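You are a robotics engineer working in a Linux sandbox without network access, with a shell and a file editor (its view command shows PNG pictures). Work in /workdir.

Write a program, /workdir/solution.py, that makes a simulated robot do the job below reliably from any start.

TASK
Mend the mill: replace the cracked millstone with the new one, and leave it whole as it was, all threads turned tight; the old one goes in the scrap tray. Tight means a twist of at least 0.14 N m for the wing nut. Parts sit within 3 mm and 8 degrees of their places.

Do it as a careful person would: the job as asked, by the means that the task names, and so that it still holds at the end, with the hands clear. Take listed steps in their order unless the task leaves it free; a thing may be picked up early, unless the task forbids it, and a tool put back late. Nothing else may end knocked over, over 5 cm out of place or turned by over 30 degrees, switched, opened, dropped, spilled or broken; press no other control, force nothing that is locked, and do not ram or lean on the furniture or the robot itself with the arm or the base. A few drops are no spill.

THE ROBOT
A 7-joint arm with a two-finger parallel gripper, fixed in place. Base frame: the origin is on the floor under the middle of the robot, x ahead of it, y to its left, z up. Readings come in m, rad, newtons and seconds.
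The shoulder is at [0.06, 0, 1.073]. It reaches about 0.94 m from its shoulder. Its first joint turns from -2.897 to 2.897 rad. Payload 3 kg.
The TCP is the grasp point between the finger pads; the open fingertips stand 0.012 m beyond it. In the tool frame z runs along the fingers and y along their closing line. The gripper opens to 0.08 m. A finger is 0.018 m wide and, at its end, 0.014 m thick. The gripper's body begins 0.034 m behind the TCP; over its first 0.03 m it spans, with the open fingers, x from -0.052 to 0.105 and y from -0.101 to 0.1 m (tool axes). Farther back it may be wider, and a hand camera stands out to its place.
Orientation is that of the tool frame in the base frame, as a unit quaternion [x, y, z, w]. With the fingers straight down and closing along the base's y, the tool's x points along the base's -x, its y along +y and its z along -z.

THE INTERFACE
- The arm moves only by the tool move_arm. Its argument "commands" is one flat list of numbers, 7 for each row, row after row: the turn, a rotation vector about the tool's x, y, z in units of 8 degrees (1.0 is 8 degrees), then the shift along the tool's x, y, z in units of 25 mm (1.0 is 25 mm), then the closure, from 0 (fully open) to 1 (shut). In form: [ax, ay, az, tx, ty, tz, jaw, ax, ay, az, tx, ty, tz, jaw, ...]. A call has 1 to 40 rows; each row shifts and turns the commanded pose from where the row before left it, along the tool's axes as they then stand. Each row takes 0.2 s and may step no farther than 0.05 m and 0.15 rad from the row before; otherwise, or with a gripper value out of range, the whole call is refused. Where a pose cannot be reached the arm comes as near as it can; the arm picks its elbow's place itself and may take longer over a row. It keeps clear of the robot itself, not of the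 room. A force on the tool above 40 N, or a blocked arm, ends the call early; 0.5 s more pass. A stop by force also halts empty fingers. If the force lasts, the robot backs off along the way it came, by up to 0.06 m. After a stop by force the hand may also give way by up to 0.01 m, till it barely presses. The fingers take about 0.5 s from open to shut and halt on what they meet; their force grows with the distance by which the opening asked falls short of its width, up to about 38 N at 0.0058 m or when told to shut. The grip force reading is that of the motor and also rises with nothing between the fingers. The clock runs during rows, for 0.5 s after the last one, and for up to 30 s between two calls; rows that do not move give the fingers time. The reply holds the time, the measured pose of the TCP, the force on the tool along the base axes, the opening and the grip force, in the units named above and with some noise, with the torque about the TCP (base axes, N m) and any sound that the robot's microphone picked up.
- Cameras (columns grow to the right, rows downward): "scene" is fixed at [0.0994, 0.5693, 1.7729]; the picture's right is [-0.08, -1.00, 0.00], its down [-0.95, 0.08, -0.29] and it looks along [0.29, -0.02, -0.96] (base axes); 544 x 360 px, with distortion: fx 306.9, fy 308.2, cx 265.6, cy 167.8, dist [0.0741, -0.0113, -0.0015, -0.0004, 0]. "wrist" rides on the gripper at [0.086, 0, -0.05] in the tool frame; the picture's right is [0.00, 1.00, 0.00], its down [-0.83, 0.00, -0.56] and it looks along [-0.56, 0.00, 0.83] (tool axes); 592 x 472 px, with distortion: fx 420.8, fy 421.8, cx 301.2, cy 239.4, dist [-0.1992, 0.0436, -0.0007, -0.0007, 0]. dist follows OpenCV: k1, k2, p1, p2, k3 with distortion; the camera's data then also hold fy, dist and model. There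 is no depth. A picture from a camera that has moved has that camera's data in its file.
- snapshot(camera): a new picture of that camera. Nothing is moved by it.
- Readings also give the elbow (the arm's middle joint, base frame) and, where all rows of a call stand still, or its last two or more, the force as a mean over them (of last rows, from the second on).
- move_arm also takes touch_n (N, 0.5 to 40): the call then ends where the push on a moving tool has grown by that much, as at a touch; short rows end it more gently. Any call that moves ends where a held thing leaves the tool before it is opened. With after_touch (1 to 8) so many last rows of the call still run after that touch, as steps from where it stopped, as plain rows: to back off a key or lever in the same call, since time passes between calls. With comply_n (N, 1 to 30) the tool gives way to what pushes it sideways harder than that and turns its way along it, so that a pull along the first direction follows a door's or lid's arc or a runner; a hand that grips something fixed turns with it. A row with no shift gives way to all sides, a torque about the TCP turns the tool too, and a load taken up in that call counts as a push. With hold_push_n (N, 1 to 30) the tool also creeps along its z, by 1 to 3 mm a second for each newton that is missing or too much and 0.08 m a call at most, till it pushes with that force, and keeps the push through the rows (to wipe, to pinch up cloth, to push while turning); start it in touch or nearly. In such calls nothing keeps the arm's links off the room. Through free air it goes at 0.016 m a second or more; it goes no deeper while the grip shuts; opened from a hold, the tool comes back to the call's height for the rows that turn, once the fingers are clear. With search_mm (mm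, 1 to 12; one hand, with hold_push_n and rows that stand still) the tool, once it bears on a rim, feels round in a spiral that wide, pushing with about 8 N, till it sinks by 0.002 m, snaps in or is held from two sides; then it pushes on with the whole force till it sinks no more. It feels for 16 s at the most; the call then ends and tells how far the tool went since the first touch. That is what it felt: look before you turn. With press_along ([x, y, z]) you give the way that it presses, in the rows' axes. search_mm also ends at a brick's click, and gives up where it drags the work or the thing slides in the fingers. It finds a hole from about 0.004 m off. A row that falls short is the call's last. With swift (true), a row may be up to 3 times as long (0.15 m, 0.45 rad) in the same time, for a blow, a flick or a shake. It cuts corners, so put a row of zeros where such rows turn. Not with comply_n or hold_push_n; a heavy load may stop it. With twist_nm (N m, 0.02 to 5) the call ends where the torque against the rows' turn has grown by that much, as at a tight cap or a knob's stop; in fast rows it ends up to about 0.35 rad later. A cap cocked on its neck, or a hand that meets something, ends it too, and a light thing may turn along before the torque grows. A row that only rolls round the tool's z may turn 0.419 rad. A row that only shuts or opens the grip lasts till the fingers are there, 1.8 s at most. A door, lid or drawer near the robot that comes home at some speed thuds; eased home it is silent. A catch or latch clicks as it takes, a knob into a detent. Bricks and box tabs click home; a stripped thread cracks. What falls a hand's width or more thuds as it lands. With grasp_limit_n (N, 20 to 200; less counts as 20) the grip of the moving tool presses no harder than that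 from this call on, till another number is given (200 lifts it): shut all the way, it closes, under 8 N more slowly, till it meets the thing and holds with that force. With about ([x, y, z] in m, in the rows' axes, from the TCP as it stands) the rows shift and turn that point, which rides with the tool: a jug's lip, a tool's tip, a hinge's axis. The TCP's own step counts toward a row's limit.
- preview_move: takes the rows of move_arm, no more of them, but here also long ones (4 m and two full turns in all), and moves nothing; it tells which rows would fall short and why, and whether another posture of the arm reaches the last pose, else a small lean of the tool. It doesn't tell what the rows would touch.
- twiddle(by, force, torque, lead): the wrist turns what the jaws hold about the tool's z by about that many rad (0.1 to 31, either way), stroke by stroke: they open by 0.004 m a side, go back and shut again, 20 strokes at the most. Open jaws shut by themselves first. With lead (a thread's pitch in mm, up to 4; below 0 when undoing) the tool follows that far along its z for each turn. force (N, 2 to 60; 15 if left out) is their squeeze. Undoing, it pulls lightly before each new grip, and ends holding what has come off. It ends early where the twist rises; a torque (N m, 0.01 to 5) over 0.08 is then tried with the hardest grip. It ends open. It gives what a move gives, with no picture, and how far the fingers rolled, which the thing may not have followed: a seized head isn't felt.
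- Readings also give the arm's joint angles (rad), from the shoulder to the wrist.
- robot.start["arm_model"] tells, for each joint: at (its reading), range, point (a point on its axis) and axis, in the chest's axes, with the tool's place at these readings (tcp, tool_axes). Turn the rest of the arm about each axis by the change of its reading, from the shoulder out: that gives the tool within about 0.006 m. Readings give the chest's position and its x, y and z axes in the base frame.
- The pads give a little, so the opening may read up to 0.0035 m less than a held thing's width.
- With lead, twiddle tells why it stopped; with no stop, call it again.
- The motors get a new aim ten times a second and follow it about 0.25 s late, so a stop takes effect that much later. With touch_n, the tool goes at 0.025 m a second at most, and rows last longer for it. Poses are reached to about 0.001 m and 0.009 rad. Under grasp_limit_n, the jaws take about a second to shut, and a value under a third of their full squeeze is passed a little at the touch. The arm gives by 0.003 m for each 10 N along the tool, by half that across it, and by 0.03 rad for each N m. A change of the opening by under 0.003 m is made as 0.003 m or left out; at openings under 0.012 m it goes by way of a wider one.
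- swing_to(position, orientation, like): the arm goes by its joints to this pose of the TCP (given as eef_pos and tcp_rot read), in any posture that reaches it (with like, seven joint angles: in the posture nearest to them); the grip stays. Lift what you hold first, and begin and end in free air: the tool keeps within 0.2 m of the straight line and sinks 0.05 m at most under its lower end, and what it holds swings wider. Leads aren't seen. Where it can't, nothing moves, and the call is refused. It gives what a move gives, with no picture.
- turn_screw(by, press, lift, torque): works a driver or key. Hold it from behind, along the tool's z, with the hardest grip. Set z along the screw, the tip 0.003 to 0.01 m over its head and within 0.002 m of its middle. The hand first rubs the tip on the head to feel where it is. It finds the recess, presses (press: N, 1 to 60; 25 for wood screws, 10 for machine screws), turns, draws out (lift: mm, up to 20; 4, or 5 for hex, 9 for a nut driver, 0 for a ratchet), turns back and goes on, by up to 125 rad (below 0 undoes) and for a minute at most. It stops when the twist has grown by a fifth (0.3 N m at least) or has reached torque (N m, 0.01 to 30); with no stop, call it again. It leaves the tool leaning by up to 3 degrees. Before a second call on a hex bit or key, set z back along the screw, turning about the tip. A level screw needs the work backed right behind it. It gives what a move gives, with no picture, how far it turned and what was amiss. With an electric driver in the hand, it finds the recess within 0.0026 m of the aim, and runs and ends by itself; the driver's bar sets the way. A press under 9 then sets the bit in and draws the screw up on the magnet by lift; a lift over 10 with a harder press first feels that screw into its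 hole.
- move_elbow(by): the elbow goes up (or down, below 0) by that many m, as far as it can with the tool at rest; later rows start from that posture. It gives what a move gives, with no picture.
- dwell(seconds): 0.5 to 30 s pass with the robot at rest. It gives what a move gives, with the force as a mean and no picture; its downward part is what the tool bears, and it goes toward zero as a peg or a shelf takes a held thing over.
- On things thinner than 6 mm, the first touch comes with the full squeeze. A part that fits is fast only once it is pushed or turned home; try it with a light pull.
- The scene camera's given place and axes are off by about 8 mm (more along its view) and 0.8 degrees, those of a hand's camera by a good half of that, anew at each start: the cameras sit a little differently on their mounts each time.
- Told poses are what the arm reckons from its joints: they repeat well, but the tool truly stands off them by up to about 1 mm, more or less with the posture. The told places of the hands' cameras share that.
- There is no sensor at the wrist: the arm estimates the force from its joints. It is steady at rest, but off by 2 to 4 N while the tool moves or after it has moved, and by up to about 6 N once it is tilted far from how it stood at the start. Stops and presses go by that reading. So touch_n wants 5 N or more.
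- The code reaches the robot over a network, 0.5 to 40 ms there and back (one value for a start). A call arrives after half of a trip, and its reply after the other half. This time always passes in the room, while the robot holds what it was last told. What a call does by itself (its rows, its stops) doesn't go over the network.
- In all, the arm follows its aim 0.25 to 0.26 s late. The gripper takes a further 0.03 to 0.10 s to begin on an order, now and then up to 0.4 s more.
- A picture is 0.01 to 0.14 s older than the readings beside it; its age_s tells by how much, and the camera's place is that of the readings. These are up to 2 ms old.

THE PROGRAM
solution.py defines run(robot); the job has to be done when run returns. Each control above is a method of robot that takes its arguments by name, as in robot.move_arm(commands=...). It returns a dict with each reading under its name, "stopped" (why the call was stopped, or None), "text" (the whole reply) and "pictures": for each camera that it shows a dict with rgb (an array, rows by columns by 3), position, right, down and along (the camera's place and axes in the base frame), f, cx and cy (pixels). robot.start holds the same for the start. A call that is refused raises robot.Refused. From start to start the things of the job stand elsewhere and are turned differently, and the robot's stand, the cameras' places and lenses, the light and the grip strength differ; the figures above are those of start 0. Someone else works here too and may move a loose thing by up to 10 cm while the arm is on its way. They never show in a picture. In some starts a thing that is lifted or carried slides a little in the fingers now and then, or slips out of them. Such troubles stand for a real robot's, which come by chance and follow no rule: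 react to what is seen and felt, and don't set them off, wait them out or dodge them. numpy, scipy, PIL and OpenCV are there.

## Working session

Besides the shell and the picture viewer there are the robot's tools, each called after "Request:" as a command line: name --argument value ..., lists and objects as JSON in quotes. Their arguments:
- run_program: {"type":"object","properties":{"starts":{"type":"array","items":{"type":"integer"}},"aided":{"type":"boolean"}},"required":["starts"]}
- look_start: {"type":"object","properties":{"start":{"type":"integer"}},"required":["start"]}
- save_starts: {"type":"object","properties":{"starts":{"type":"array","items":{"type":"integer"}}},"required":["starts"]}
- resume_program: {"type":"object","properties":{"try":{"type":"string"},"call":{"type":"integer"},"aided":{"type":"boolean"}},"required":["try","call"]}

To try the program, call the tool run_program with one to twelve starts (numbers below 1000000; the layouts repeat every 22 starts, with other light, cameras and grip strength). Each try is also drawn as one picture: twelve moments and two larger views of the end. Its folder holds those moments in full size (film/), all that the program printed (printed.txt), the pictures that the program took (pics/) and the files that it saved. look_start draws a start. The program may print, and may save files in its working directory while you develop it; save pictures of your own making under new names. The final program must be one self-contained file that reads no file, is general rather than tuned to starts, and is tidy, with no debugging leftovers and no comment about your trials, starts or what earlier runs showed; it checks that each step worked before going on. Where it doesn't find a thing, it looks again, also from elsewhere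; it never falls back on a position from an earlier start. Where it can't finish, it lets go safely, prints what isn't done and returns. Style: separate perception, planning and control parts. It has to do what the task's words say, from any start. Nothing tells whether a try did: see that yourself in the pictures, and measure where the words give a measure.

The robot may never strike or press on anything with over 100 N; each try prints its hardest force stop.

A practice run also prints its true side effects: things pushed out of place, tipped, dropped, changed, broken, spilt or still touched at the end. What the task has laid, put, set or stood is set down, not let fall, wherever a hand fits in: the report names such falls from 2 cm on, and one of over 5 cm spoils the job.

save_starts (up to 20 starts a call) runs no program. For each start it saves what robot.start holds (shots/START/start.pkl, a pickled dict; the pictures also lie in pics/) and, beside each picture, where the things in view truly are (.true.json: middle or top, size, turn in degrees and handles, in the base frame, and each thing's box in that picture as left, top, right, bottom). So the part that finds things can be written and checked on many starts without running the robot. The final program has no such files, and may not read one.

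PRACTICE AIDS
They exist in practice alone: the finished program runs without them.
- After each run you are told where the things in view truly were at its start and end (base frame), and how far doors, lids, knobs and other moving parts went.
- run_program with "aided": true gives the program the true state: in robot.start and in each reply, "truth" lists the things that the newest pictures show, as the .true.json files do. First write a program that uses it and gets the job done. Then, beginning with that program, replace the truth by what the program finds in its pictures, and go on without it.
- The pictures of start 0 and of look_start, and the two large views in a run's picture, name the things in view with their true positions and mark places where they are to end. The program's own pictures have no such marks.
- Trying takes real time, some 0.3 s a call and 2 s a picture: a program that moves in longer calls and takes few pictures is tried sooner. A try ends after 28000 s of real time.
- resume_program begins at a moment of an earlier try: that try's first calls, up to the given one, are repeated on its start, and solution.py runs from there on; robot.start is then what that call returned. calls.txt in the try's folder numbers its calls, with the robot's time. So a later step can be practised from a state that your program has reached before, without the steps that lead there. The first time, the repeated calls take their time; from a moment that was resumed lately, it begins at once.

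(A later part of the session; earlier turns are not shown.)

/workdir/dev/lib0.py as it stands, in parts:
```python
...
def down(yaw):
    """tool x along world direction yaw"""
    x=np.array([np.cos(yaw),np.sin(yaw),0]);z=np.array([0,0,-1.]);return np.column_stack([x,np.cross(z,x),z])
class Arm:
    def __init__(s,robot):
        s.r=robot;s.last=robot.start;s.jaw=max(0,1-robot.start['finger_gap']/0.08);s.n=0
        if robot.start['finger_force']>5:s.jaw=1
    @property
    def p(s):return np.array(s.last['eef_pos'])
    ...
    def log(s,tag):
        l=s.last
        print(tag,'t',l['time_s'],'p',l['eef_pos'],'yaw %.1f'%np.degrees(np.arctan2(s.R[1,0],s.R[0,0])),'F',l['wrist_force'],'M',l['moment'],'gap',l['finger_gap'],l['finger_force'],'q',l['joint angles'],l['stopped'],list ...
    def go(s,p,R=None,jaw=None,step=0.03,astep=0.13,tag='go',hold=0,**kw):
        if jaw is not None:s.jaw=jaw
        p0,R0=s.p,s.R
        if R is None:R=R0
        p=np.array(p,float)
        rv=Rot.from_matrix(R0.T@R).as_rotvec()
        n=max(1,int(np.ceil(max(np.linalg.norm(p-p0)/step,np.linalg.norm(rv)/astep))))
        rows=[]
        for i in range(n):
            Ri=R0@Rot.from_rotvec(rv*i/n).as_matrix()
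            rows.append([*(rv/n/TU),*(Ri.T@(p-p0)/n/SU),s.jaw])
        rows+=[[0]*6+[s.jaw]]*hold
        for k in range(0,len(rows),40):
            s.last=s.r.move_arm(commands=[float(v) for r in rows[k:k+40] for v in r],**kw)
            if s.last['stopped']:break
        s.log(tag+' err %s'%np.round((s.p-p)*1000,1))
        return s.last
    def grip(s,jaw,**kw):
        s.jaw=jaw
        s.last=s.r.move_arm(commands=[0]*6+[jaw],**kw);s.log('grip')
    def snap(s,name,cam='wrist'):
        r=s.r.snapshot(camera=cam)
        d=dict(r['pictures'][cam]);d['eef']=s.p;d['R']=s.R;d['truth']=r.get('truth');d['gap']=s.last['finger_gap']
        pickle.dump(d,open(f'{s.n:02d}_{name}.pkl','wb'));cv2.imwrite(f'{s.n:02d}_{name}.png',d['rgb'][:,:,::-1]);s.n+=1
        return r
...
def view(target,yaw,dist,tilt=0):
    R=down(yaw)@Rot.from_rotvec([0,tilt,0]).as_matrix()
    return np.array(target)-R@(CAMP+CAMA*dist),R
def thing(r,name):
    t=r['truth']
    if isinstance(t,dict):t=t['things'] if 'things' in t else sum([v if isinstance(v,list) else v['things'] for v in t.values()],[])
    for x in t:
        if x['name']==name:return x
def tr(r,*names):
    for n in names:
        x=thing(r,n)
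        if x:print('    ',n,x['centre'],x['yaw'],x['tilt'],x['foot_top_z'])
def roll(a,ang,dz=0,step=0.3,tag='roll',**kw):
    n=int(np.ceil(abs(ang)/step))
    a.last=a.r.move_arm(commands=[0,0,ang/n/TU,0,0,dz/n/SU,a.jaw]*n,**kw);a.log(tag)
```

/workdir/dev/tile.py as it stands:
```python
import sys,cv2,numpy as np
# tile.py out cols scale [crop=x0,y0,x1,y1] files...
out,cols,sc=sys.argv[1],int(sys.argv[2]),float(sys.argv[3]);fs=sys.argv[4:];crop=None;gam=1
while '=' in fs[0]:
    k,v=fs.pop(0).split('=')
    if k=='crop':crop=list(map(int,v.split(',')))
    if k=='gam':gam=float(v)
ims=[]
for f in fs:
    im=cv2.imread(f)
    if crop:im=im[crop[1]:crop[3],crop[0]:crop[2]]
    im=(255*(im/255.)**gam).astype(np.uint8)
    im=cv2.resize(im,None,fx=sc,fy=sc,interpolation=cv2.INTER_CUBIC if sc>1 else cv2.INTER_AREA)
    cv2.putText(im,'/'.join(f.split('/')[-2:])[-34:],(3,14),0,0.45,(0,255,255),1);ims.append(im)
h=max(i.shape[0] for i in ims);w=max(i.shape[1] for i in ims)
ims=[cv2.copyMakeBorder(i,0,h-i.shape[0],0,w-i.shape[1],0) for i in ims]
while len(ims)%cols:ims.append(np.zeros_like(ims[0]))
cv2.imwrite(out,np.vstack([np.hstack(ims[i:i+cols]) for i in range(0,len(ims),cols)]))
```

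```bash
cd /workdir; R=runs/004_start9; head -14 $R/printed.txt | cut -c1-170; python3 dev/tile.py dev/a.png 3 1 gam=0.7 $R/0[0-46]*.png
```

```text
go err [-0.8  1.  -0.2] t 2.9 p [0.5762, -0.017, 0.9998] yaw 129.1 F [-0.8, -2.5, 0.9] M [0.13, -0.22, 0.23] gap 0.0519 0.1 q [0.326, -0.005, -0.36, 2.271, -0.005, 0.876,
go err [ 0.4 -1.  -0.2] t 4.0 p [0.5774, -0.019, 0.9298] yaw 129.2 F [-1.5, -0.8, 1.7] M [0.08, -0.08, 0.05] gap 0.0519 0.1 q [0.312, 0.126, -0.349, 2.323, 0.066, 0.7, 0.
go err [-0.1 -0.1  0. ] t 5.8 p [0.5769, -0.0181, 0.893] yaw 128.7 F [-1.1, -1.0, 0.7] M [0.28, -0.28, -0.08] gap 0.0519 0.0 q [0.304, 0.204, -0.332, 2.337, 0.115, 0.613,
grip t 7.0 p [0.577, -0.018, 0.8931] yaw 128.7 F [-0.4, -1.0, 0.8] M [0.32, -0.23, -0.08] gap 0.0171 29.1 q [0.304, 0.204, -0.332, 2.337, 0.115, 0.613, 0.78] None []
     wing nut [0.577, -0.018, 0.888] -51.0 0 [0.876, 0.901]
roll t 10.5 p [0.5771, -0.018, 0.8936] yaw -51.2 F [-2.2, -0.7, -1.9] M [0.22, -0.34, 0.03] gap 0.0161 29.0 q [-0.07, 0.192, 0.035, 2.337, -0.016, 0.613, -2.271] None []
     wing nut [0.577, -0.018, 0.889] 104.0 0 [0.877, 0.901]
     mill crank [0.605, -0.05, 0.886] -49.0 3 [0.86, 0.913]
grip t 12.2 p [0.577, -0.018, 0.8946] yaw -51.2 F [-2.4, 1.3, -0.3] M [-0.18, -0.31, 0.01] gap 0.0521 0.1 q [-0.07, 0.19, 0.035, 2.337, -0.016, 0.616, -2.271] None []
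roll t 14.3 p [0.5774, -0.0176, 0.8951] yaw 128.6 F [-3.0, 0.7, 1.5] M [-0.05, -0.5, -0.04] gap 0.0521 0.1 q [0.319, 0.202, -0.347, 2.334, 0.117, 0.623, 0.78] None []
grip t 15.2 p [0.5771, -0.0181, 0.8942] yaw 128.8 F [-3.0, -1.1, 2.4] M [-0.06, -0.44, -0.07] gap 0.0161 29.0 q [0.318, 0.204, -0.346, 2.334, 0.119, 0.621, 0.775] None []
roll t 18.7 p [0.5766, -0.0175, 0.8948] yaw -51.3 F [-0.5, -0.3, -3.0] M [0.15, -0.25, 0.08] gap 0.0161 29.1 q [-0.056, 0.188, 0.021, 2.339, -0.009, 0.614, -2.272] None [
     wing nut [0.577, -0.018, 0.89] -75.0 0 [0.878, 0.902]
     mill crank [0.605, -0.05, 0.886] -48.0 5 [0.857, 0.914]
```

View /workdir/dev/a.png

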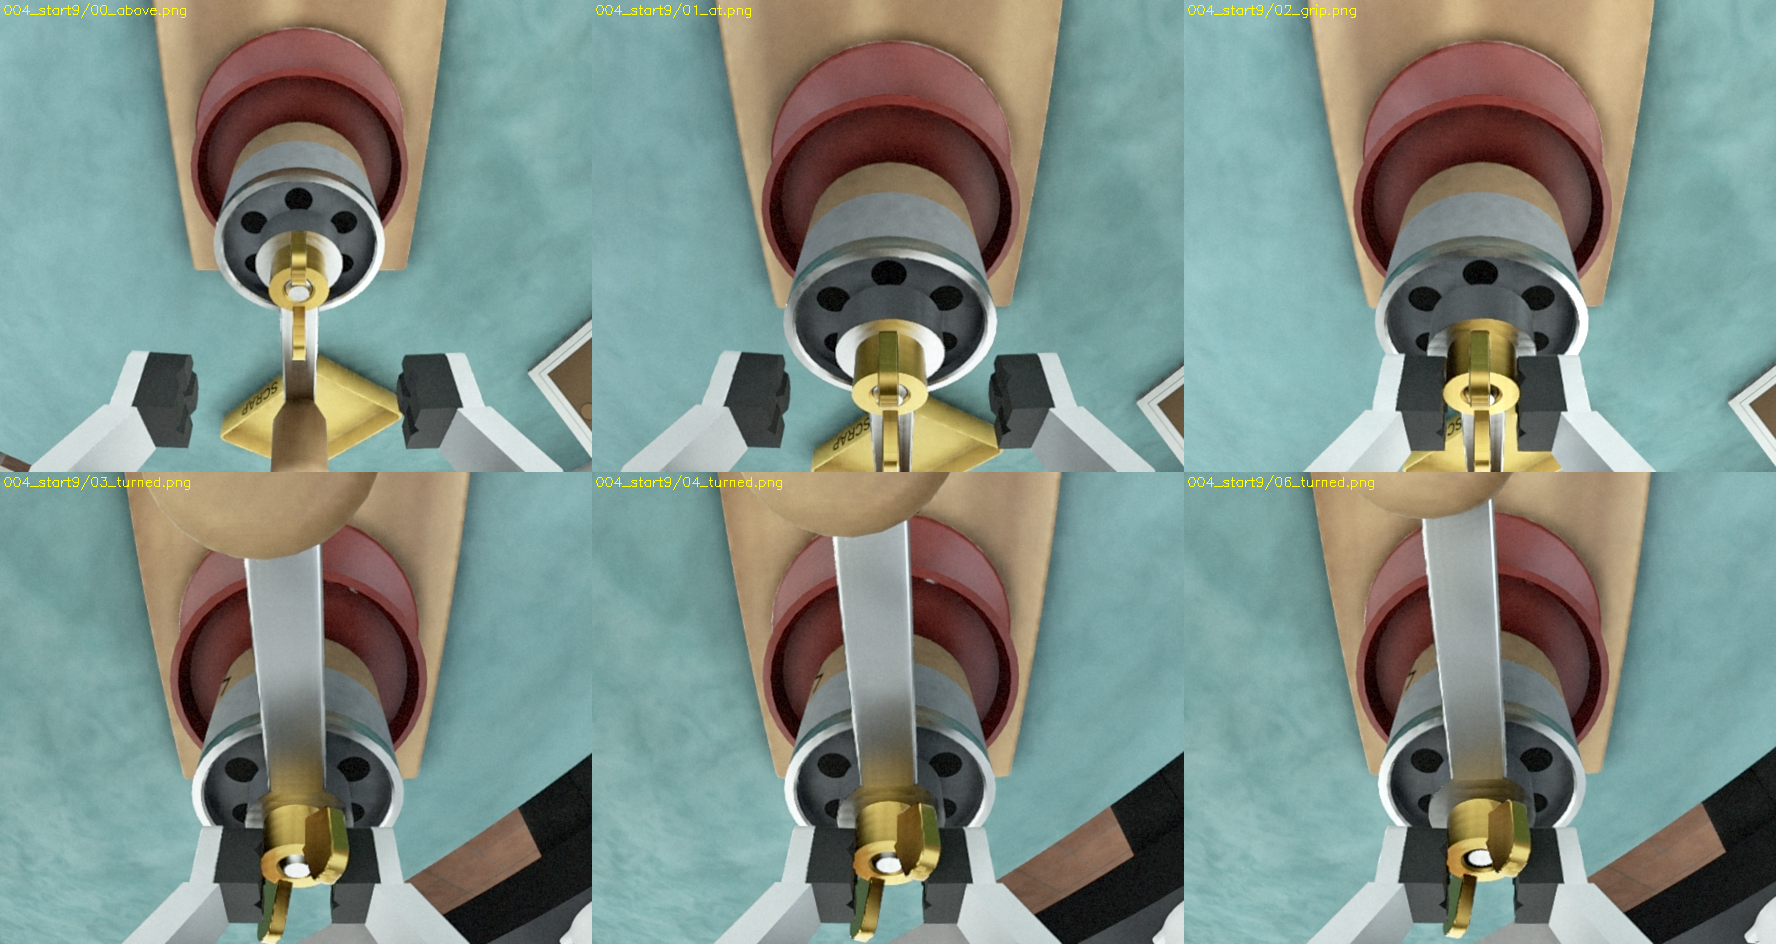

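```bash
cd /workdir; cat dev/lib0.py > solution.py; cat >> solution.py <<'E'
def run(robot):
    a=Arm(robot)
    n=thing(robot.start,'wing nut');m=np.array(n['centre']);yaw=np.radians(n['yaw']+180)
    a.go([m[0],m[1],1.0],down(yaw),jaw=0.35)
    def raw(rows,tag):
        a.last=robot.move_arm(commands=[float(v) for r in rows for v in r]);print(tag,a.last['eef_pos'],np.round(np.degrees(Rot.from_matrix(down(yaw).T@a.R).as_rotvec()),2),a.last['wrist_force'],a.last['moment'])
    Z=[0]*6+[0.35]
    for i in range(3):raw([Z],'zero')
    for i in range(6):raw([[0,0,0,0.3/25,0,0,0.35]],'x+0.3')
    for i in range(3):
        raw([[0,0,0,1,0,0,0.35]]*2,'x+50');raw([[0,0,0,-1,0,0,0.35]]*2,'x-50')
    for i in range(3):
        raw([[0,0,0,0,0,1,0.35]]*2,'z+50');raw([[0,0,0,0,0,-1,0.35]]*2,'z-50')
    for i in range(3):
        raw([[0,0,-2.25,0,0,0,0.35]]*10,'r-');raw([[0,0,2.25,0,0,0,0.35]]*10,'r+')
    for i in range(3):raw([Z]*5,'zero5')
    a.go([m[0],m[1],0.93],down(yaw))
    a.go([m[0],m[1],0.893],down(yaw),step=0.01,hold=2)
    a.last=robot.twiddle(by=-6,force=30,lead=-1.25);print(a.last['text']);r=a.snap('tw');tr(r,'wing nut','mill crank')
    a.last=robot.twiddle(by=-6,force=30,lead=-1.25);print(a.last['text']);r=a.snap('tw');tr(r,'wing nut','mill crank')
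E
```

```text
(no output)
```

Request:
run_program --starts '[9]' --aided true

```text
start 9: the program ran to its end; ended at 119 s after 37 calls; force stops 0; side effects: none; picture: runs/005_start9/film.png
truly, at the start (base frame, m): seed mill foot middle [0.577, -0.018, 0.815], turned -51.0 degrees; new millstone middle [0.742, 0.203, 0.75], turned 59.0 degrees; runner stone middle [0.577, -0.018, 0.856], turned -51.0 degrees; mill crank middle [0.604, -0.05, 0.887], turned -51.0 degrees; wing nut middle [0.577, -0.018, 0.888], turned -51.0 degrees; cracked millstone middle [0.577, -0.018, 0.832], turned -51.0 degrees; scrap tray top [0.77, -0.24, 0.744], turned -90.0 degrees
truly, at the end (base frame, m): seed mill foot middle [0.577, -0.018, 0.815], turned -51.0 degrees; new millstone middle [0.742, 0.203, 0.75], turned 59.0 degrees; runner stone middle [0.577, -0.018, 0.856], turned -50.0 degrees; mill crank middle [0.606, -0.05, 0.884], turned -47.0 degrees; wing nut middle [0.577, -0.018, 0.891], turned -168.0 degrees; cracked millstone middle [0.577, -0.018, 0.832], turned -50.0 degrees; scrap tray top [0.77, -0.24, 0.744], turned -90.0 degrees; scrap tray middle [0.77, -0.24, 0.752], turned -90.0 degrees; seed mill leaflet middle [0.961, 0.162, 0.873], turned -79.0 degrees
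0.9505] [-0.15 -0.05 -0.18] [-2.7, 0.6, 0.9] [-0.11, -0.39, 0.11]
z-50 [0.5754, -0.0169, 1.0004] [-0.15 -0.05 -0.18] [-0.6, -0.2, 0.7] [0.09, -0.24, -0.06]
r- [0.5755, -0.0161, 1.0003] [-1.6000e-01  8.0000e-02  1.7967e+02] [-2.0, 0.1, 1.0] [-0.09, -0.29, 0.04]
r+ [0.5758, -0.0168, 1.0004] [ 0.16 -0.2   0.18] [-3.4, -0.3, 0.7] [0.09, -0.32, 0.01]
r- [0.576, -0.0169, 1.0005] [-8.0000e-02 -1.6000e-01  1.7957e+02] [-1.7, 0.3, 0.6] [-0.15, -0.15, 0.07]
r+ [0.5759, -0.0165, 1.0004] [ 0.16 -0.2   0.18] [-2.0, 0.1, 0.4] [-0.08, -0.35, 0.08]
r- [0.5755, -0.0168, 1.0005] [  0.23   0.49 179.57] [-3.3, 0.8, 0.5] [-0.06, -0.45, 0.05]
r+ [0.5756, -0.0163, 1.0006] [-0.2  -0.16  0.08] [-1.1, -0.5, 0.5] [0.0, -0.22, -0.09]
zero5 [0.5756, -0.0163, 1.0006] [-0.2  -0.16 -0.07] [-1.1, -0.6, 0.5] [-0.01, -0.23, -0.11]
zero5 [0.5756, -0.0163, 1.0006] [-0.2  -0.16 -0.07] [-1.1, -0.5, 0.5] [-0.01, -0.23, -0.13]
zero5 [0.5756, -0.0163, 1.0006] [-0.2  -0.16 -0.07] [-1.1, -0.6, 0.5] [-0.01, -0.22, -0.11]
go err [-0.8  0.1  0.1] t 41.4 p [0.5762, -0.0179, 0.9301] yaw 129.1 F [-1.8, -0.1, 0.7] M [-0.02, -0.37, -0.07] gap 0.0519 0.0 q [0.103, 0.117, -0.138, 2.323, 0.021, 0.709, 0.84] None []
go err [ 0.2  0.  -0.4] t 43.1 p [0.5772, -0.018, 0.8926] yaw 129.1 F [-1.2, 0.6, 0.1] M [0.01, -0.14, 0.1] gap 0.0519 0.2 q [0.099, 0.195, -0.133, 2.337, 0.044, 0.609, 0.824] None []
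time_s: 79.3
eef_pos: [0.5767, -0.0178, 0.8931]
tcp_rot: [-0.448, 0.894, 0.0, 0.005]
wrist_force: [-0.8, -0.5, 1.7]
mean force: [-0.75, -0.57, 1.7]
moment: [-0.04, -0.42, -0.03]
finger_gap: 0.0482
finger_force: 0.0
joint angles: [-0.112, 0.19, 0.075, 2.344, -0.016, 0.6, -0.953]
elbow: [0.2, -0.01, 1.368]
chest position: [-0.0, -0.0001, 1.0731]
chest axes: [[1.0, 0.0, 0.0], [0.0, 1.0, 0.0], [0.0, 0.0, 1.0]]
fingers rolled: -6.004
strokes: 4
     wing nut [0.577, -0.018, 0.889] -130.0 0 [0.877, 0.901]
     mill crank [0.606, -0.05, 0.886] -47.0 4 [0.858, 0.914]
time_s: 119.0
eef_pos: [0.5768, -0.0177, 0.8936]
tcp_rot: [-0.315, 0.949, 0.001, 0.003]
wrist_force: [-2.6, 0.6, 0.2]
mean force: [-2.6, 0.56, 0.19]
moment: [-0.09, -0.25, 0.04]
finger_gap: 0.0482
finger_force: 0.1
joint angles: [-0.087, 0.19, 0.052, 2.342, -0.009, 0.604, -0.67]
elbow: [0.2, -0.0079, 1.3679]
chest position: [-0.0, -0.0001, 1.0731]
chest axes: [[1.0, 0.0, 0.0], [0.0, 1.0, 0.0], [0.0, 0.0, 1.0]]
fingers rolled: -6.004
strokes: 4
     wing nut [0.577, -0.018, 0.891] -168.0 0 [0.879, 0.903]
     mill crank [0.606, -0.05, 0.884] -47.0 7 [0.854, 0.915]
```

```bash
cd /workdir; cat runs/005_start9/printed.txt | cut -c1-260
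```

```text
go err [-0.8  1.  -0.2] t 2.9 p [0.5762, -0.017, 0.9998] yaw 129.1 F [-0.8, -2.5, 0.9] M [0.13, -0.22, 0.23] gap 0.0519 0.1 q [0.326, -0.005, -0.36, 2.271, -0.005, 0.876, 0.86] None []
zero [0.5758, -0.0179, 1.0] [-0.05 -0.1  -0.18] [-1.1, -2.1, 1.2] [0.1, -0.23, 0.22]
zero [0.5764, -0.0178, 1.0003] [-0.05 -0.1  -0.18] [-2.3, -1.3, 1.8] [0.05, -0.17, 0.18]
zero [0.5764, -0.0178, 1.0003] [-0.05 -0.1  -0.18] [-2.3, -1.3, 1.8] [0.04, -0.17, 0.18]
x+0.3 [0.5764, -0.0177, 1.0003] [-0.05 -0.1  -0.18] [-2.3, -1.3, 1.8] [0.04, -0.17, 0.18]
x+0.3 [0.5764, -0.0177, 1.0003] [-0.05 -0.1  -0.18] [-2.3, -1.3, 1.9] [0.06, -0.18, 0.17]
x+0.3 [0.5764, -0.0178, 1.0003] [-0.05 -0.1  -0.18] [-2.3, -1.4, 1.8] [0.04, -0.18, 0.17]
x+0.3 [0.5763, -0.0166, 1.0003] [-0.05 -0.1  -0.18] [-1.5, -0.4, 3.0] [-0.04, -0.13, 0.19]
x+0.3 [0.5754, -0.0169, 1.0004] [-0.05 -0.1  -0.18] [-2.2, -0.3, 1.7] [-0.05, -0.2, 0.22]
x+0.3 [0.5756, -0.0167, 1.0002] [-0.05 -0.1  -0.18] [-2.1, -0.3, 2.3] [-0.05, -0.19, 0.21]
x+50 [0.5434, 0.0226, 1.0003] [-0.1  -0.21 -0.18] [-2.3, -0.6, -1.3] [0.05, -0.43, 0.09]
x-50 [0.5758, -0.0167, 1.0007] [-0.1   0.05 -0.18] [-2.1, 1.0, 0.5] [-0.11, -0.36, 0.09]
x+50 [0.5435, 0.0223, 1.0002] [-0.1  -0.21 -0.18] [-2.3, -0.5, 0.3] [-0.02, -0.3, -0.07]
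x-50 [0.5754, -0.0165, 1.0] [-0.05  0.15 -0.18] [-3.1, -0.4, 1.4] [-0.02, -0.44, 0.06]
x+50 [0.5442, 0.0224, 1.0003] [-0.1  -0.21 -0.18] [-4.1, 0.4, 0.9] [0.18, -0.71, 0.14]
x-50 [0.5757, -0.0168, 0.9999] [-0.1   0.05 -0.18] [-1.7, -0.2, -0.6] [-0.12, -0.17, 0.12]
z+50 [0.5759, -0.0163, 0.9509] [-0.15 -0.05 -0.18] [-1.5, 0.0, 0.3] [0.07, -0.45, 0.07]
z-50 [0.5755, -0.016, 1.0006] [-0.15 -0.05 -0.18] [-3.2, 0.5, 0.2] [-0.17, -0.53, -0.07]
z+50 [0.5752, -0.0164, 0.9505] [-0.2  -0.16 -0.18] [-0.7, 0.0, 0.3] [0.12, -0.18, 0.08]
z-50 [0.5753, -0.0165, 1.0009] [-0.15 -0.05 -0.18] [-2.5, 1.3, 0.9] [-0.09, -0.42, -0.03]
z+50 [0.5757, -0.0165, 0.9505] [-0.15 -0.05 -0.18] [-2.7, 0.6, 0.9] [-0.11, -0.39, 0.11]
z-50 [0.5754, -0.0169, 1.0004] [-0.15 -0.05 -0.18] [-0.6, -0.2, 0.7] [0.09, -0.24, -0.06]
r- [0.5755, -0.0161, 1.0003] [-1.6000e-01  8.0000e-02  1.7967e+02] [-2.0, 0.1, 1.0] [-0.09, -0.29, 0.04]
r+ [0.5758, -0.0168, 1.0004] [ 0.16 -0.2   0.18] [-3.4, -0.3, 0.7] [0.09, -0.32, 0.01]
r- [0.576, -0.0169, 1.0005] [-8.0000e-02 -1.6000e-01  1.7957e+02] [-1.7, 0.3, 0.6] [-0.15, -0.15, 0.07]
r+ [0.5759, -0.0165, 1.0004] [ 0.16 -0.2   0.18] [-2.0, 0.1, 0.4] [-0.08, -0.35, 0.08]
r- [0.5755, -0.0168, 1.0005] [  0.23   0.49 179.57] [-3.3, 0.8, 0.5] [-0.06, -0.45, 0.05]
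r+ [0.5756, -0.0163, 1.0006] [-0.2  -0.16  0.08] [-1.1, -0.5, 0.5] [0.0, -0.22, -0.09]
zero5 [0.5756, -0.0163, 1.0006] [-0.2  -0.16 -0.07] [-1.1, -0.6, 0.5] [-0.01, -0.23, -0.11]
zero5 [0.5756, -0.0163, 1.0006] [-0.2  -0.16 -0.07] [-1.1, -0.5, 0.5] [-0.01, -0.23, -0.13]
zero5 [0.5756, -0.0163, 1.0006] [-0.2  -0.16 -0.07] [-1.1, -0.6, 0.5] [-0.01, -0.22, -0.11]
go err [-0.8  0.1  0.1] t 41.4 p [0.5762, -0.0179, 0.9301] yaw 129.1 F [-1.8, -0.1, 0.7] M [-0.02, -0.37, -0.07] gap 0.0519 0.0 q [0.103, 0.117, -0.138, 2.323, 0.021, 0.709, 0.84] None []
go err [ 0.2  0.  -0.4] t 43.1 p [0.5772, -0.018, 0.8926] yaw 129.1 F [-1.2, 0.6, 0.1] M [0.01, -0.14, 0.1] gap 0.0519 0.2 q [0.099, 0.195, -0.133, 2.337, 0.044, 0.609, 0.824] None []
time_s: 79.3
eef_pos: [0.5767, -0.0178, 0.8931]
tcp_rot: [-0.448, 0.894, 0.0, 0.005]
wrist_force: [-0.8, -0.5, 1.7]
mean force: [-0.75, -0.57, 1.7]
moment: [-0.04, -0.42, -0.03]
finger_gap: 0.0482
finger_force: 0.0
joint angles: [-0.112, 0.19, 0.075, 2.344, -0.016, 0.6, -0.953]
elbow: [0.2, -0.01, 1.368]
chest position: [-0.0, -0.0001, 1.0731]
chest axes: [[1.0, 0.0, 0.0], [0.0, 1.0, 0.0], [0.0, 0.0, 1.0]]
fingers rolled: -6.004
strokes: 4
     wing nut [0.577, -0.018, 0.889] -130.0 0 [0.877, 0.901]
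     mill crank [0.606, -0.05, 0.886] -47.0 4 [0.858, 0.914]
time_s: 119.0
eef_pos: [0.5768, -0.0177, 0.8936]
tcp_rot: [-0.315, 0.949, 0.001, 0.003]
wrist_force: [-2.6, 0.6, 0.2]
mean force: [-2.6, 0.56, 0.19]
moment: [-0.09, -0.25, 0.04]
finger_gap: 0.0482
finger_force: 0.1
joint angles: [-0.087, 0.19, 0.052, 2.342, -0.009, 0.604, -0.67]
elbow: [0.2, -0.0079, 1.3679]
chest position: [-0.0, -0.0001, 1.0731]
chest axes: [[1.0, 0.0, 0.0], [0.0, 1.0, 0.0], [0.0, 0.0, 1.0]]
fingers rolled: -6.004
strokes: 4
     wing nut [0.577, -0.018, 0.891] -168.0 0 [0.879, 0.903]
     mill crank [0.606, -0.05, 0.884] -47.0 7 [0.854, 0.915]
```

```bash
cd /workdir; python3 - <<'E'
s=open('dev/lib0.py').read()
s=s.replace("if robot.start['finger_force']>5:s.jaw=1","if robot.start['finger_force']>5:s.jaw=1\n        s.cp,s.cR=s.p,s.R")
s=s.replace("p0,R0=s.p,s.R\n","p0,R0=s.cp,s.cR\n")
s=s.replace("        s.log(tag+' err","        s.cp,s.cR=(s.p,s.R) if s.last['stopped'] else (p,R)\n        s.log(tag+' err")
s=s.replace("*n,**kw);a.log(tag)","*n,**kw);a.log(tag)\n    a.cp,a.cR=(a.p,a.R) if a.last['stopped'] else (a.cp+a.cR[:,2]*dz,a.cR@Rot.from_rotvec([0,0,ang]).as_matrix())")
s=s.replace("'q',l['joint angles'],l['stopped'],list(l.get('pictures',{})))","'q7',l['joint angles'][6],l['stopped'],*[x for x in l['text'].split('\\n') if x.split(':')[0] not in KNOWN])")
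s="KNOWN={'time_s','eef_pos','tcp_rot','wrist_force','moment','finger_gap','finger_force','joint angles','elbow',\"joints allow a turn about the tool's z of\",'chest position','chest axes'}\n"+s
open('dev/lib0.py','w').write(s)
E
cat dev/lib0.py > solution.py; cat >> solution.py <<'E'
def run(robot):
    a=Arm(robot)
    n=thing(robot.start,'wing nut');m=np.array(n['centre']);yaw=np.radians(n['yaw']+180)
    a.go([m[0],m[1],1.0],down(yaw),jaw=0.35)
    a.go([m[0],m[1],0.894],down(yaw),step=0.02,hold=2)
    for i in range(26):
        a.grip(1)
        roll(a,-np.pi,-0.00065,0.4)
        z0=a.p[2];c=a.cp.copy()
        a.go(c+[0,0,0.003],hold=2,tag='pull')
        r=a.snap('turned');tr(r,'wing nut','mill crank')
        if a.p[2]-z0>0.0022 and a.last['wrist_force'][2]>-4 and i>3:
            a.go(c+[0,0,0.006],hold=2,tag='pull')
            if a.last['wrist_force'][2]>-4:break
        a.go(c,tag='back')
        a.grip(0.35)
        roll(a,np.pi,0,0.4)
    a.go(a.cp+[0,0,0.03],step=0.005);r=a.snap('off');tr(r,'wing nut','mill crank')
E
```

```text
(no output)
```

Request:
run_program --starts '[9]' --aided true

```text
start 9: the program ran to its end; ended at 114 s after 93 calls; force stops 0; side effects: quern nut is still touched; picture: runs/006_start9/film.png
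truly, at the start (base frame, m): seed mill foot middle [0.577, -0.018, 0.815], turned -51.0 degrees; new millstone middle [0.742, 0.203, 0.75], turned 59.0 degrees; runner stone middle [0.577, -0.018, 0.856], turned -51.0 degrees; mill crank middle [0.604, -0.05, 0.887], turned -51.0 degrees; wing nut middle [0.577, -0.018, 0.888], turned -51.0 degrees; cracked millstone middle [0.577, -0.018, 0.832], turned -51.0 degrees; scrap tray top [0.77, -0.24, 0.744], turned -90.0 degrees
truly, at the end (base frame, m): seed mill foot middle [0.577, -0.018, 0.815], turned -51.0 degrees; new millstone middle [0.742, 0.203, 0.75], turned 59.0 degrees; runner stone middle [0.576, -0.018, 0.856], turned -50.0 degrees; mill crank middle [0.606, -0.051, 0.883], turned -49.0 degrees; wing nut middle [0.576, -0.018, 0.933], turned 107.0 degrees; cracked millstone middle [0.577, -0.018, 0.832], turned -50.0 degrees; scrap tray top [0.77, -0.24, 0.744], turned -90.0 degrees; scrap tray middle [0.77, -0.24, 0.752], turned -90.0 degrees; seed mill leaflet middle [0.961, 0.162, 0.873], turned -79.0 degrees
ll crank [0.606, -0.051, 0.883] -49.0 11 [0.849, 0.918]
back err [0.1 0.  1.5] t 95.3 p [0.5771, -0.018, 0.9027] yaw -50.8 F [-3.0, -0.6, 1.3] M [-0.08, -0.37, 0.11] gap 0.0158 29.3 q7 -2.283 None
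grip t 96.3 p [0.5771, -0.018, 0.9029] yaw -50.8 F [-1.4, -0.3, 1.5] M [-0.17, -0.38, 0.02] gap 0.0518 0.0 q7 -2.283 None mean force: [-1.72, -0.34, 1.18]
roll t 98.4 p [0.5768, -0.0178, 0.9031] yaw 128.6 F [0.1, 0.5, -0.8] M [-0.09, -0.17, 0.05] gap 0.0518 0.1 q7 0.803 None
grip t 99.3 p [0.5768, -0.0179, 0.9031] yaw 128.9 F [-0.9, 0.6, -0.7] M [-0.17, -0.28, 0.02] gap 0.0158 29.2 q7 0.799 None mean force: [-0.9, 0.54, -0.82]
roll t 101.5 p [0.5769, -0.0177, 0.9036] yaw -51.0 F [-2.2, 0.6, 0.9] M [0.02, -0.28, 0.06] gap 0.0158 29.0 q7 -2.272 None
pull err [-0.1  0.3 -1.2] t 102.6 p [0.5769, -0.0177, 0.9036] yaw -51.0 F [-1.2, 0.5, -7.7] M [0.02, -0.3, 0.09] gap 0.0158 28.8 q7 -2.272 None mean force: [-0.56, 0.38, -7.07]
     wing nut [0.577, -0.018, 0.896] -74.0 0 [0.884, 0.908]
     mill crank [0.606, -0.051, 0.883] -49.0 11 [0.848, 0.918]
back err [-0.1  0.3  1.8] t 103.4 p [0.5769, -0.0177, 0.9036] yaw -51.0 F [-3.7, 0.5, 0.9] M [0.02, -0.26, 0.09] gap 0.0158 28.9 q7 -2.272 None
grip t 104.3 p [0.577, -0.0177, 0.9038] yaw -51.0 F [-1.5, 0.2, 0.6] M [0.0, -0.17, 0.11] gap 0.0518 0.1 q7 -2.272 None mean force: [-2.06, 0.29, 0.36]
roll t 106.4 p [0.5761, -0.0185, 0.9036] yaw 128.6 F [-3.1, -1.5, 1.9] M [0.17, -0.38, 0.07] gap 0.0518 0.0 q7 0.805 None
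grip t 107.3 p [0.5767, -0.0179, 0.9038] yaw 128.9 F [-2.7, 0.4, -0.6] M [-0.04, -0.66, 0.14] gap 0.0158 28.5 q7 0.798 None mean force: [-2.67, 0.34, -0.22]
roll t 109.6 p [0.5768, -0.0177, 0.9041] yaw -51.1 F [-4.1, -0.6, -0.6] M [0.11, -0.65, 0.01] gap 0.0158 29.1 q7 -2.272 None
pull err [-0.1 -0.1  2.1] t 110.7 p [0.5769, -0.0181, 0.9076] yaw -50.9 F [-1.7, -1.0, -1.2] M [0.09, -0.32, -0.05] gap 0.0158 28.9 q7 -2.276 None mean force: [-1.95, -0.83, -1.14]
     wing nut [0.577, -0.018, 0.9] 107.0 0 [0.888, 0.912]
     mill crank [0.606, -0.051, 0.883] -49.0 12 [0.848, 0.918]
pull err [-0.1  0.1  2. ] t 111.8 p [0.5769, -0.0179, 0.9105] yaw -50.9 F [-1.5, 1.2, -0.2] M [-0.15, -0.26, 0.09] gap 0.0158 29.1 q7 -2.276 None mean force: [-1.95, 1.28, -0.56]
go err [-0.7  0.1  2.3] t 113.8 p [0.5763, -0.0179, 0.9408] yaw -50.9 F [-2.7, 1.1, -0.8] M [-0.03, -0.29, -0.09] gap 0.0158 28.8 q7 -2.279 None
     wing nut [0.576, -0.018, 0.933] 107.0 0 [0.921, 0.945]
     mill crank [0.606, -0.051, 0.883] -49.0 12 [0.848, 0.918]
```

```bash
cd /workdir; grep -E "pull|wing|crank" runs/006_start9/printed.txt | cut -c1-170; tail -3 runs/006_start9/calls.txt
```

```text
pull err [ 0.1 -0.2 -2.8] t 9.2 p [0.5771, -0.0182, 0.8949] yaw -50.9 F [-0.6, -1.4, -5.9] M [0.3, -0.32, -0.05] gap 0.016 29.1 q7 -2.285 None mean force: [-0.57, -1.27, 
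     wing nut [0.577, -0.018, 0.889] 104.0 0 [0.877, 0.901]
     mill crank [0.605, -0.05, 0.886] -49.0 3 [0.86, 0.913]
pull err [-0.1  0.  -2.4] t 17.2 p [0.5769, -0.018, 0.8959] yaw -51.1 F [-0.8, -0.9, -8.5] M [0.16, -0.45, 0.0] gap 0.016 28.8 q7 -2.279 None mean force: [0.03, -1.03, -7
     wing nut [0.577, -0.018, 0.89] -75.0 0 [0.878, 0.902]
     mill crank [0.605, -0.05, 0.886] -48.0 5 [0.857, 0.914]
pull err [-0.3  0.3 -2.6] t 25.1 p [0.5767, -0.0177, 0.8964] yaw -51.0 F [-0.3, 0.6, -7.4] M [-0.22, -0.35, 0.03] gap 0.0158 28.7 q7 -2.281 None mean force: [0.23, 0.53, 
     wing nut [0.577, -0.018, 0.89] 105.0 0 [0.878, 0.902]
     mill crank [0.606, -0.05, 0.885] -48.0 6 [0.855, 0.915]
pull err [-0.4  0.4 -2.5] t 33.6 p [0.5766, -0.0176, 0.8971] yaw -51.1 F [-0.3, 0.1, -7.6] M [-0.03, -0.36, -0.02] gap 0.0158 29.1 q7 -2.281 None mean force: [0.37, -0.08
     wing nut [0.577, -0.018, 0.891] -75.0 0 [0.879, 0.903]
     mill crank [0.606, -0.05, 0.884] -48.0 7 [0.853, 0.915]
pull err [-0.4  0.5 -2.5] t 41.5 p [0.5766, -0.0175, 0.8978] yaw -51.1 F [-0.5, 0.6, -8.2] M [-0.06, -0.48, -0.11] gap 0.0158 28.9 q7 -2.279 None mean force: [0.27, 0.62,
     wing nut [0.577, -0.018, 0.892] 105.0 0 [0.88, 0.904]
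     mill crank [0.607, -0.051, 0.884] -48.0 8 [0.852, 0.916]
pull err [ 0.1 -0.2 -2.7] t 50.2 p [0.5771, -0.0182, 0.8982] yaw -50.8 F [0.4, -0.5, -9.6] M [-0.01, -0.4, -0.04] gap 0.0158 28.8 q7 -2.29 None mean force: [0.93, -0.44, 
     wing nut [0.577, -0.018, 0.892] -74.0 0 [0.88, 0.904]
     mill crank [0.607, -0.051, 0.884] -48.0 9 [0.851, 0.916]
pull err [ 0.1  0.3 -2.5] t 59.8 p [0.5771, -0.0177, 0.8991] yaw -51.1 F [-0.1, 0.4, -8.9] M [-0.05, -0.16, 0.01] gap 0.0158 29.3 q7 -2.269 None mean force: [0.65, 0.21, 
     wing nut [0.577, -0.018, 0.893] 106.0 0 [0.881, 0.905]
     mill crank [0.607, -0.051, 0.884] -48.0 9 [0.851, 0.917]
pull err [-0.2  0.1 -2.1] t 69.2 p [0.5768, -0.0179, 0.9001] yaw -50.9 F [-1.4, -0.6, -6.9] M [-0.01, -0.37, 0.07] gap 0.0158 28.8 q7 -2.278 None mean force: [-0.62, -0.5
     wing nut [0.577, -0.018, 0.893] -74.0 0 [0.881, 0.905]
     mill crank [0.606, -0.051, 0.883] -48.0 10 [0.85, 0.917]
pull err [-0.1  0.2 -2. ] t 77.2 p [0.5769, -0.0178, 0.9009] yaw -50.8 F [-0.3, 0.9, -8.9] M [-0.17, -0.33, 0.2] gap 0.0158 28.9 q7 -2.293 None mean force: [0.33, 0.91, -
     wing nut [0.577, -0.018, 0.894] 106.0 0 [0.882, 0.906]
     mill crank [0.606, -0.051, 0.883] -49.0 10 [0.85, 0.917]
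pull err [-0.3  0.4 -1.5] t 86.6 p [0.5767, -0.0176, 0.902] yaw -51.1 F [1.3, -1.5, -8.4] M [0.12, -0.17, 0.05] gap 0.0158 28.5 q7 -2.272 None mean force: [1.93, -1.66, -
     wing nut [0.577, -0.018, 0.895] -74.0 0 [0.883, 0.907]
     mill crank [0.606, -0.051, 0.883] -49.0 11 [0.849, 0.918]
pull err [ 0.   0.  -1.4] t 94.6 p [0.577, -0.018, 0.9028] yaw -50.8 F [-0.5, -0.8, -7.0] M [-0.1, -0.43, 0.1] gap 0.0158 29.0 q7 -2.283 None mean force: [0.26, -0.89, -6
     wing nut [0.577, -0.018, 0.895] 107.0 0 [0.883, 0.907]
     mill crank [0.606, -0.051, 0.883] -49.0 11 [0.849, 0.918]
pull err [-0.1  0.3 -1.2] t 102.6 p [0.5769, -0.0177, 0.9036] yaw -51.0 F [-1.2, 0.5, -7.7] M [0.02, -0.3, 0.09] gap 0.0158 28.8 q7 -2.272 None mean force: [-0.56, 0.38, 
     wing nut [0.577, -0.018, 0.896] -74.0 0 [0.884, 0.908]
     mill crank [0.606, -0.051, 0.883] -49.0 11 [0.848, 0.918]
pull err [-0.1 -0.1  2.1] t 110.7 p [0.5769, -0.0181, 0.9076] yaw -50.9 F [-1.7, -1.0, -1.2] M [0.09, -0.32, -0.05] gap 0.0158 28.9 q7 -2.276 None mean force: [-1.95, -0.
     wing nut [0.577, -0.018, 0.9] 107.0 0 [0.888, 0.912]
     mill crank [0.606, -0.051, 0.883] -49.0 12 [0.848, 0.918]
pull err [-0.1  0.1  2. ] t 111.8 p [0.5769, -0.0179, 0.9105] yaw -50.9 F [-1.5, 1.2, -0.2] M [-0.15, -0.26, 0.09] gap 0.0158 29.1 q7 -2.276 None mean force: [-1.95, 1.28
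     wing nut [0.576, -0.018, 0.933] 107.0 0 [0.921, 0.945]
     mill crank [0.606, -0.051, 0.883] -49.0 12 [0.848, 0.918]
91 111.8 s move_arm
92 113.8 s move_arm
93 113.8 s snapshot
```

```bash
cd /workdir; cat dev/lib0.py > solution.py; cat >> solution.py <<'E'
def run(robot):
    a=Arm(robot)
    m=np.array([0.577,-0.018,0.88]);yaw=np.radians(129)
    a.go(a.cp+[0,0,0.03])
    a.snap('nutheld')
    P=np.array([0.50,0.16,0.0])
    a.go([P[0],P[1],0.95],down(np.radians(240)))
    a.go([P[0],P[1],0.79],down(np.radians(240)))
    a.go([P[0],P[1],0.75],down(np.radians(240)),step=0.003,touch_n=6);r=a.snap('nutdown');tr(r,'wing nut')
    a.grip(0.4)
    a.go(a.cp+[0,0,0.06]);r=a.snap('nutleft');tr(r,'wing nut')
    a.go([P[0],P[1],1.0],down(np.radians(180)),jaw=0)
    a.go(*view(m,np.pi,0.2));
    a.go(*view(m,np.pi,0.15,0.55));a.snap('top')
    a.go(*view(m,np.pi,0.2));
    a.go(*view(m,yaw,0.15));a.snap('back')
    a.go(*view(m,yaw+np.pi/2,0.17));a.snap('side')
    a.go(*view(m,yaw+np.pi/2,0.18,-0.4));a.snap('side')
    a.go(*view(m,yaw+np.pi/2,0.2));
E
```

```text
(no output)
```

Request:
resume_program --try "006_start9" --call 92 --aided true

```text
start 9: the program ran to its end; ended at 139 s after 21 calls; force stops 0; side effects: none; picture: runs/007_start9/film.png
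truly, at the start (base frame, m): seed mill foot middle [0.577, -0.018, 0.815], turned -51.0 degrees; new millstone middle [0.742, 0.203, 0.75], turned 59.0 degrees; runner stone middle [0.577, -0.018, 0.856], turned -51.0 degrees; mill crank middle [0.604, -0.05, 0.887], turned -51.0 degrees; wing nut middle [0.577, -0.018, 0.888], turned -51.0 degrees; cracked millstone middle [0.577, -0.018, 0.832], turned -51.0 degrees; scrap tray top [0.77, -0.24, 0.744], turned -90.0 degrees
truly, at the end (base frame, m): seed mill foot middle [0.577, -0.018, 0.815], turned -51.0 degrees; new millstone middle [0.742, 0.203, 0.75], turned 59.0 degrees; runner stone middle [0.576, -0.018, 0.856], turned -50.0 degrees; mill crank middle [0.606, -0.051, 0.883], turned -49.0 degrees; wing nut middle [0.501, 0.16, 0.752], turned 37.0 degrees; cracked millstone middle [0.577, -0.018, 0.832], turned -50.0 degrees; scrap tray top [0.77, -0.24, 0.744], turned -90.0 degrees; scrap tray middle [0.77, -0.24, 0.752], turned -90.0 degrees
go err [-0.1 -0.3 -0.5] t 114.7 p [0.5761, -0.0181, 0.9702] yaw -50.9 F [-2.1, -0.3, 0.8] M [-0.01, -0.32, -0.03] gap 0.0158 28.8 q7 -2.283 None
go err [ 0.7  0.5 -0.2] t 117.2 p [0.5007, 0.1605, 0.9498] yaw -119.9 F [-1.1, -1.5, -1.1] M [0.3, -0.17, 0.06] gap 0.0158 28.7 q7 -0.719 None
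go err [ 0.4  0.5 -1. ] t 119.0 p [0.5004, 0.1605, 0.789] yaw -119.7 F [-2.0, 0.4, -0.2] M [0.0, -0.23, 0.13] gap 0.0158 28.9 q7 -0.562 None
go err [ 0.9 -0.2  9.5] t 122.0 p [0.5009, 0.1598, 0.7595] yaw -120.2 F [-1.9, -0.8, 1.1] M [0.16, -0.32, 0.02] gap 0.0158 28.8 q7 -0.562 stopped in row 12: the force on the tool changed by as much as was asked; the commanded pose now lies on the row's line, as far along as the tool got stopped in row 12: the force on the tool changed by as much as was asked; the commanded pose now lies on the row's line, as far along as the tool got
     wing nut [0.501, 0.16, 0.752] 37.0 0 [0.74, 0.764]
grip t 122.9 p [0.5009, 0.1598, 0.7595] yaw -120.3 F [-1.9, -0.7, 0.9] M [0.15, -0.33, 0.03] gap 0.0477 0.0 q7 -0.562 None mean force: [-1.93, -0.72, 0.96]
go err [-0.1  0.4  0.1] t 123.8 p [0.5008, 0.1602, 0.8196] yaw -120.2 F [-1.4, -0.1, 0.1] M [0.13, -0.23, 0.03] gap 0.0477 0.0 q7 -0.607 None
     wing nut [0.501, 0.16, 0.752] 37.0 0 [0.74, 0.764]
go err [0.4 1.3 1.4] t 126.2 p [0.5004, 0.1613, 1.0014] yaw 179.7 F [-2.9, -1.1, -0.8] M [0.02, -0.41, 0.13] gap 0.0798 0.0 q7 0.337 None
go err [0.8 1.1 0.5] t 128.1 p [0.5518, -0.0169, 0.9965] yaw 180.0 F [-1.9, 1.0, 1.3] M [-0.11, -0.31, 0.01] gap 0.0798 0.1 q7 -0.028 None
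go err [0.7 1.6 1.4] t 129.6 p [0.6183, -0.0164, 0.9439] yaw -179.9 F [-3.2, 1.0, 1.6] M [-0.02, -0.32, 0.0] gap 0.0798 0.0 q7 -0.033 None
go err [0.2 1.4 0.5] t 131.3 p [0.5512, -0.0166, 0.9965] yaw 180.0 F [-3.1, -1.0, 1.2] M [0.12, -0.58, 0.01] gap 0.0798 0.1 q7 -0.026 None
go err [0.6 0.9 0.6] t 133.2 p [0.5789, -0.0187, 0.9551] yaw 128.7 F [-2.5, 0.6, 2.2] M [-0.08, -0.34, -0.01] gap 0.0798 0.0 q7 0.86 None
go err [0.7 1.3 1.1] t 136.4 p [0.5706, -0.0225, 0.9722] yaw -141.0 F [0.0, -0.9, 0.0] M [0.05, -0.06, 0.05] gap 0.0798 0.0 q7 -0.728 None
go err [0.7 1.1 1.2] t 137.7 p [0.537, -0.0498, 0.967] yaw -141.1 F [-1.1, 0.5, -0.6] M [-0.09, -0.32, -0.18] gap 0.0798 0.0 q7 -1.342 None
go err [0.2 1.7 1.6] t 139.1 p [0.557, -0.0327, 0.9976] yaw -141.0 F [-2.5, -1.0, 0.4] M [0.09, -0.44, 0.0] gap 0.0798 0.0 q7 -0.74 None
```

```bash
cd /workdir; R=runs/007_start9; python3 dev/tile.py dev/a.png 3 1 gam=0.7 $R/0[02-6]*.png
```

```text
(no output)
```

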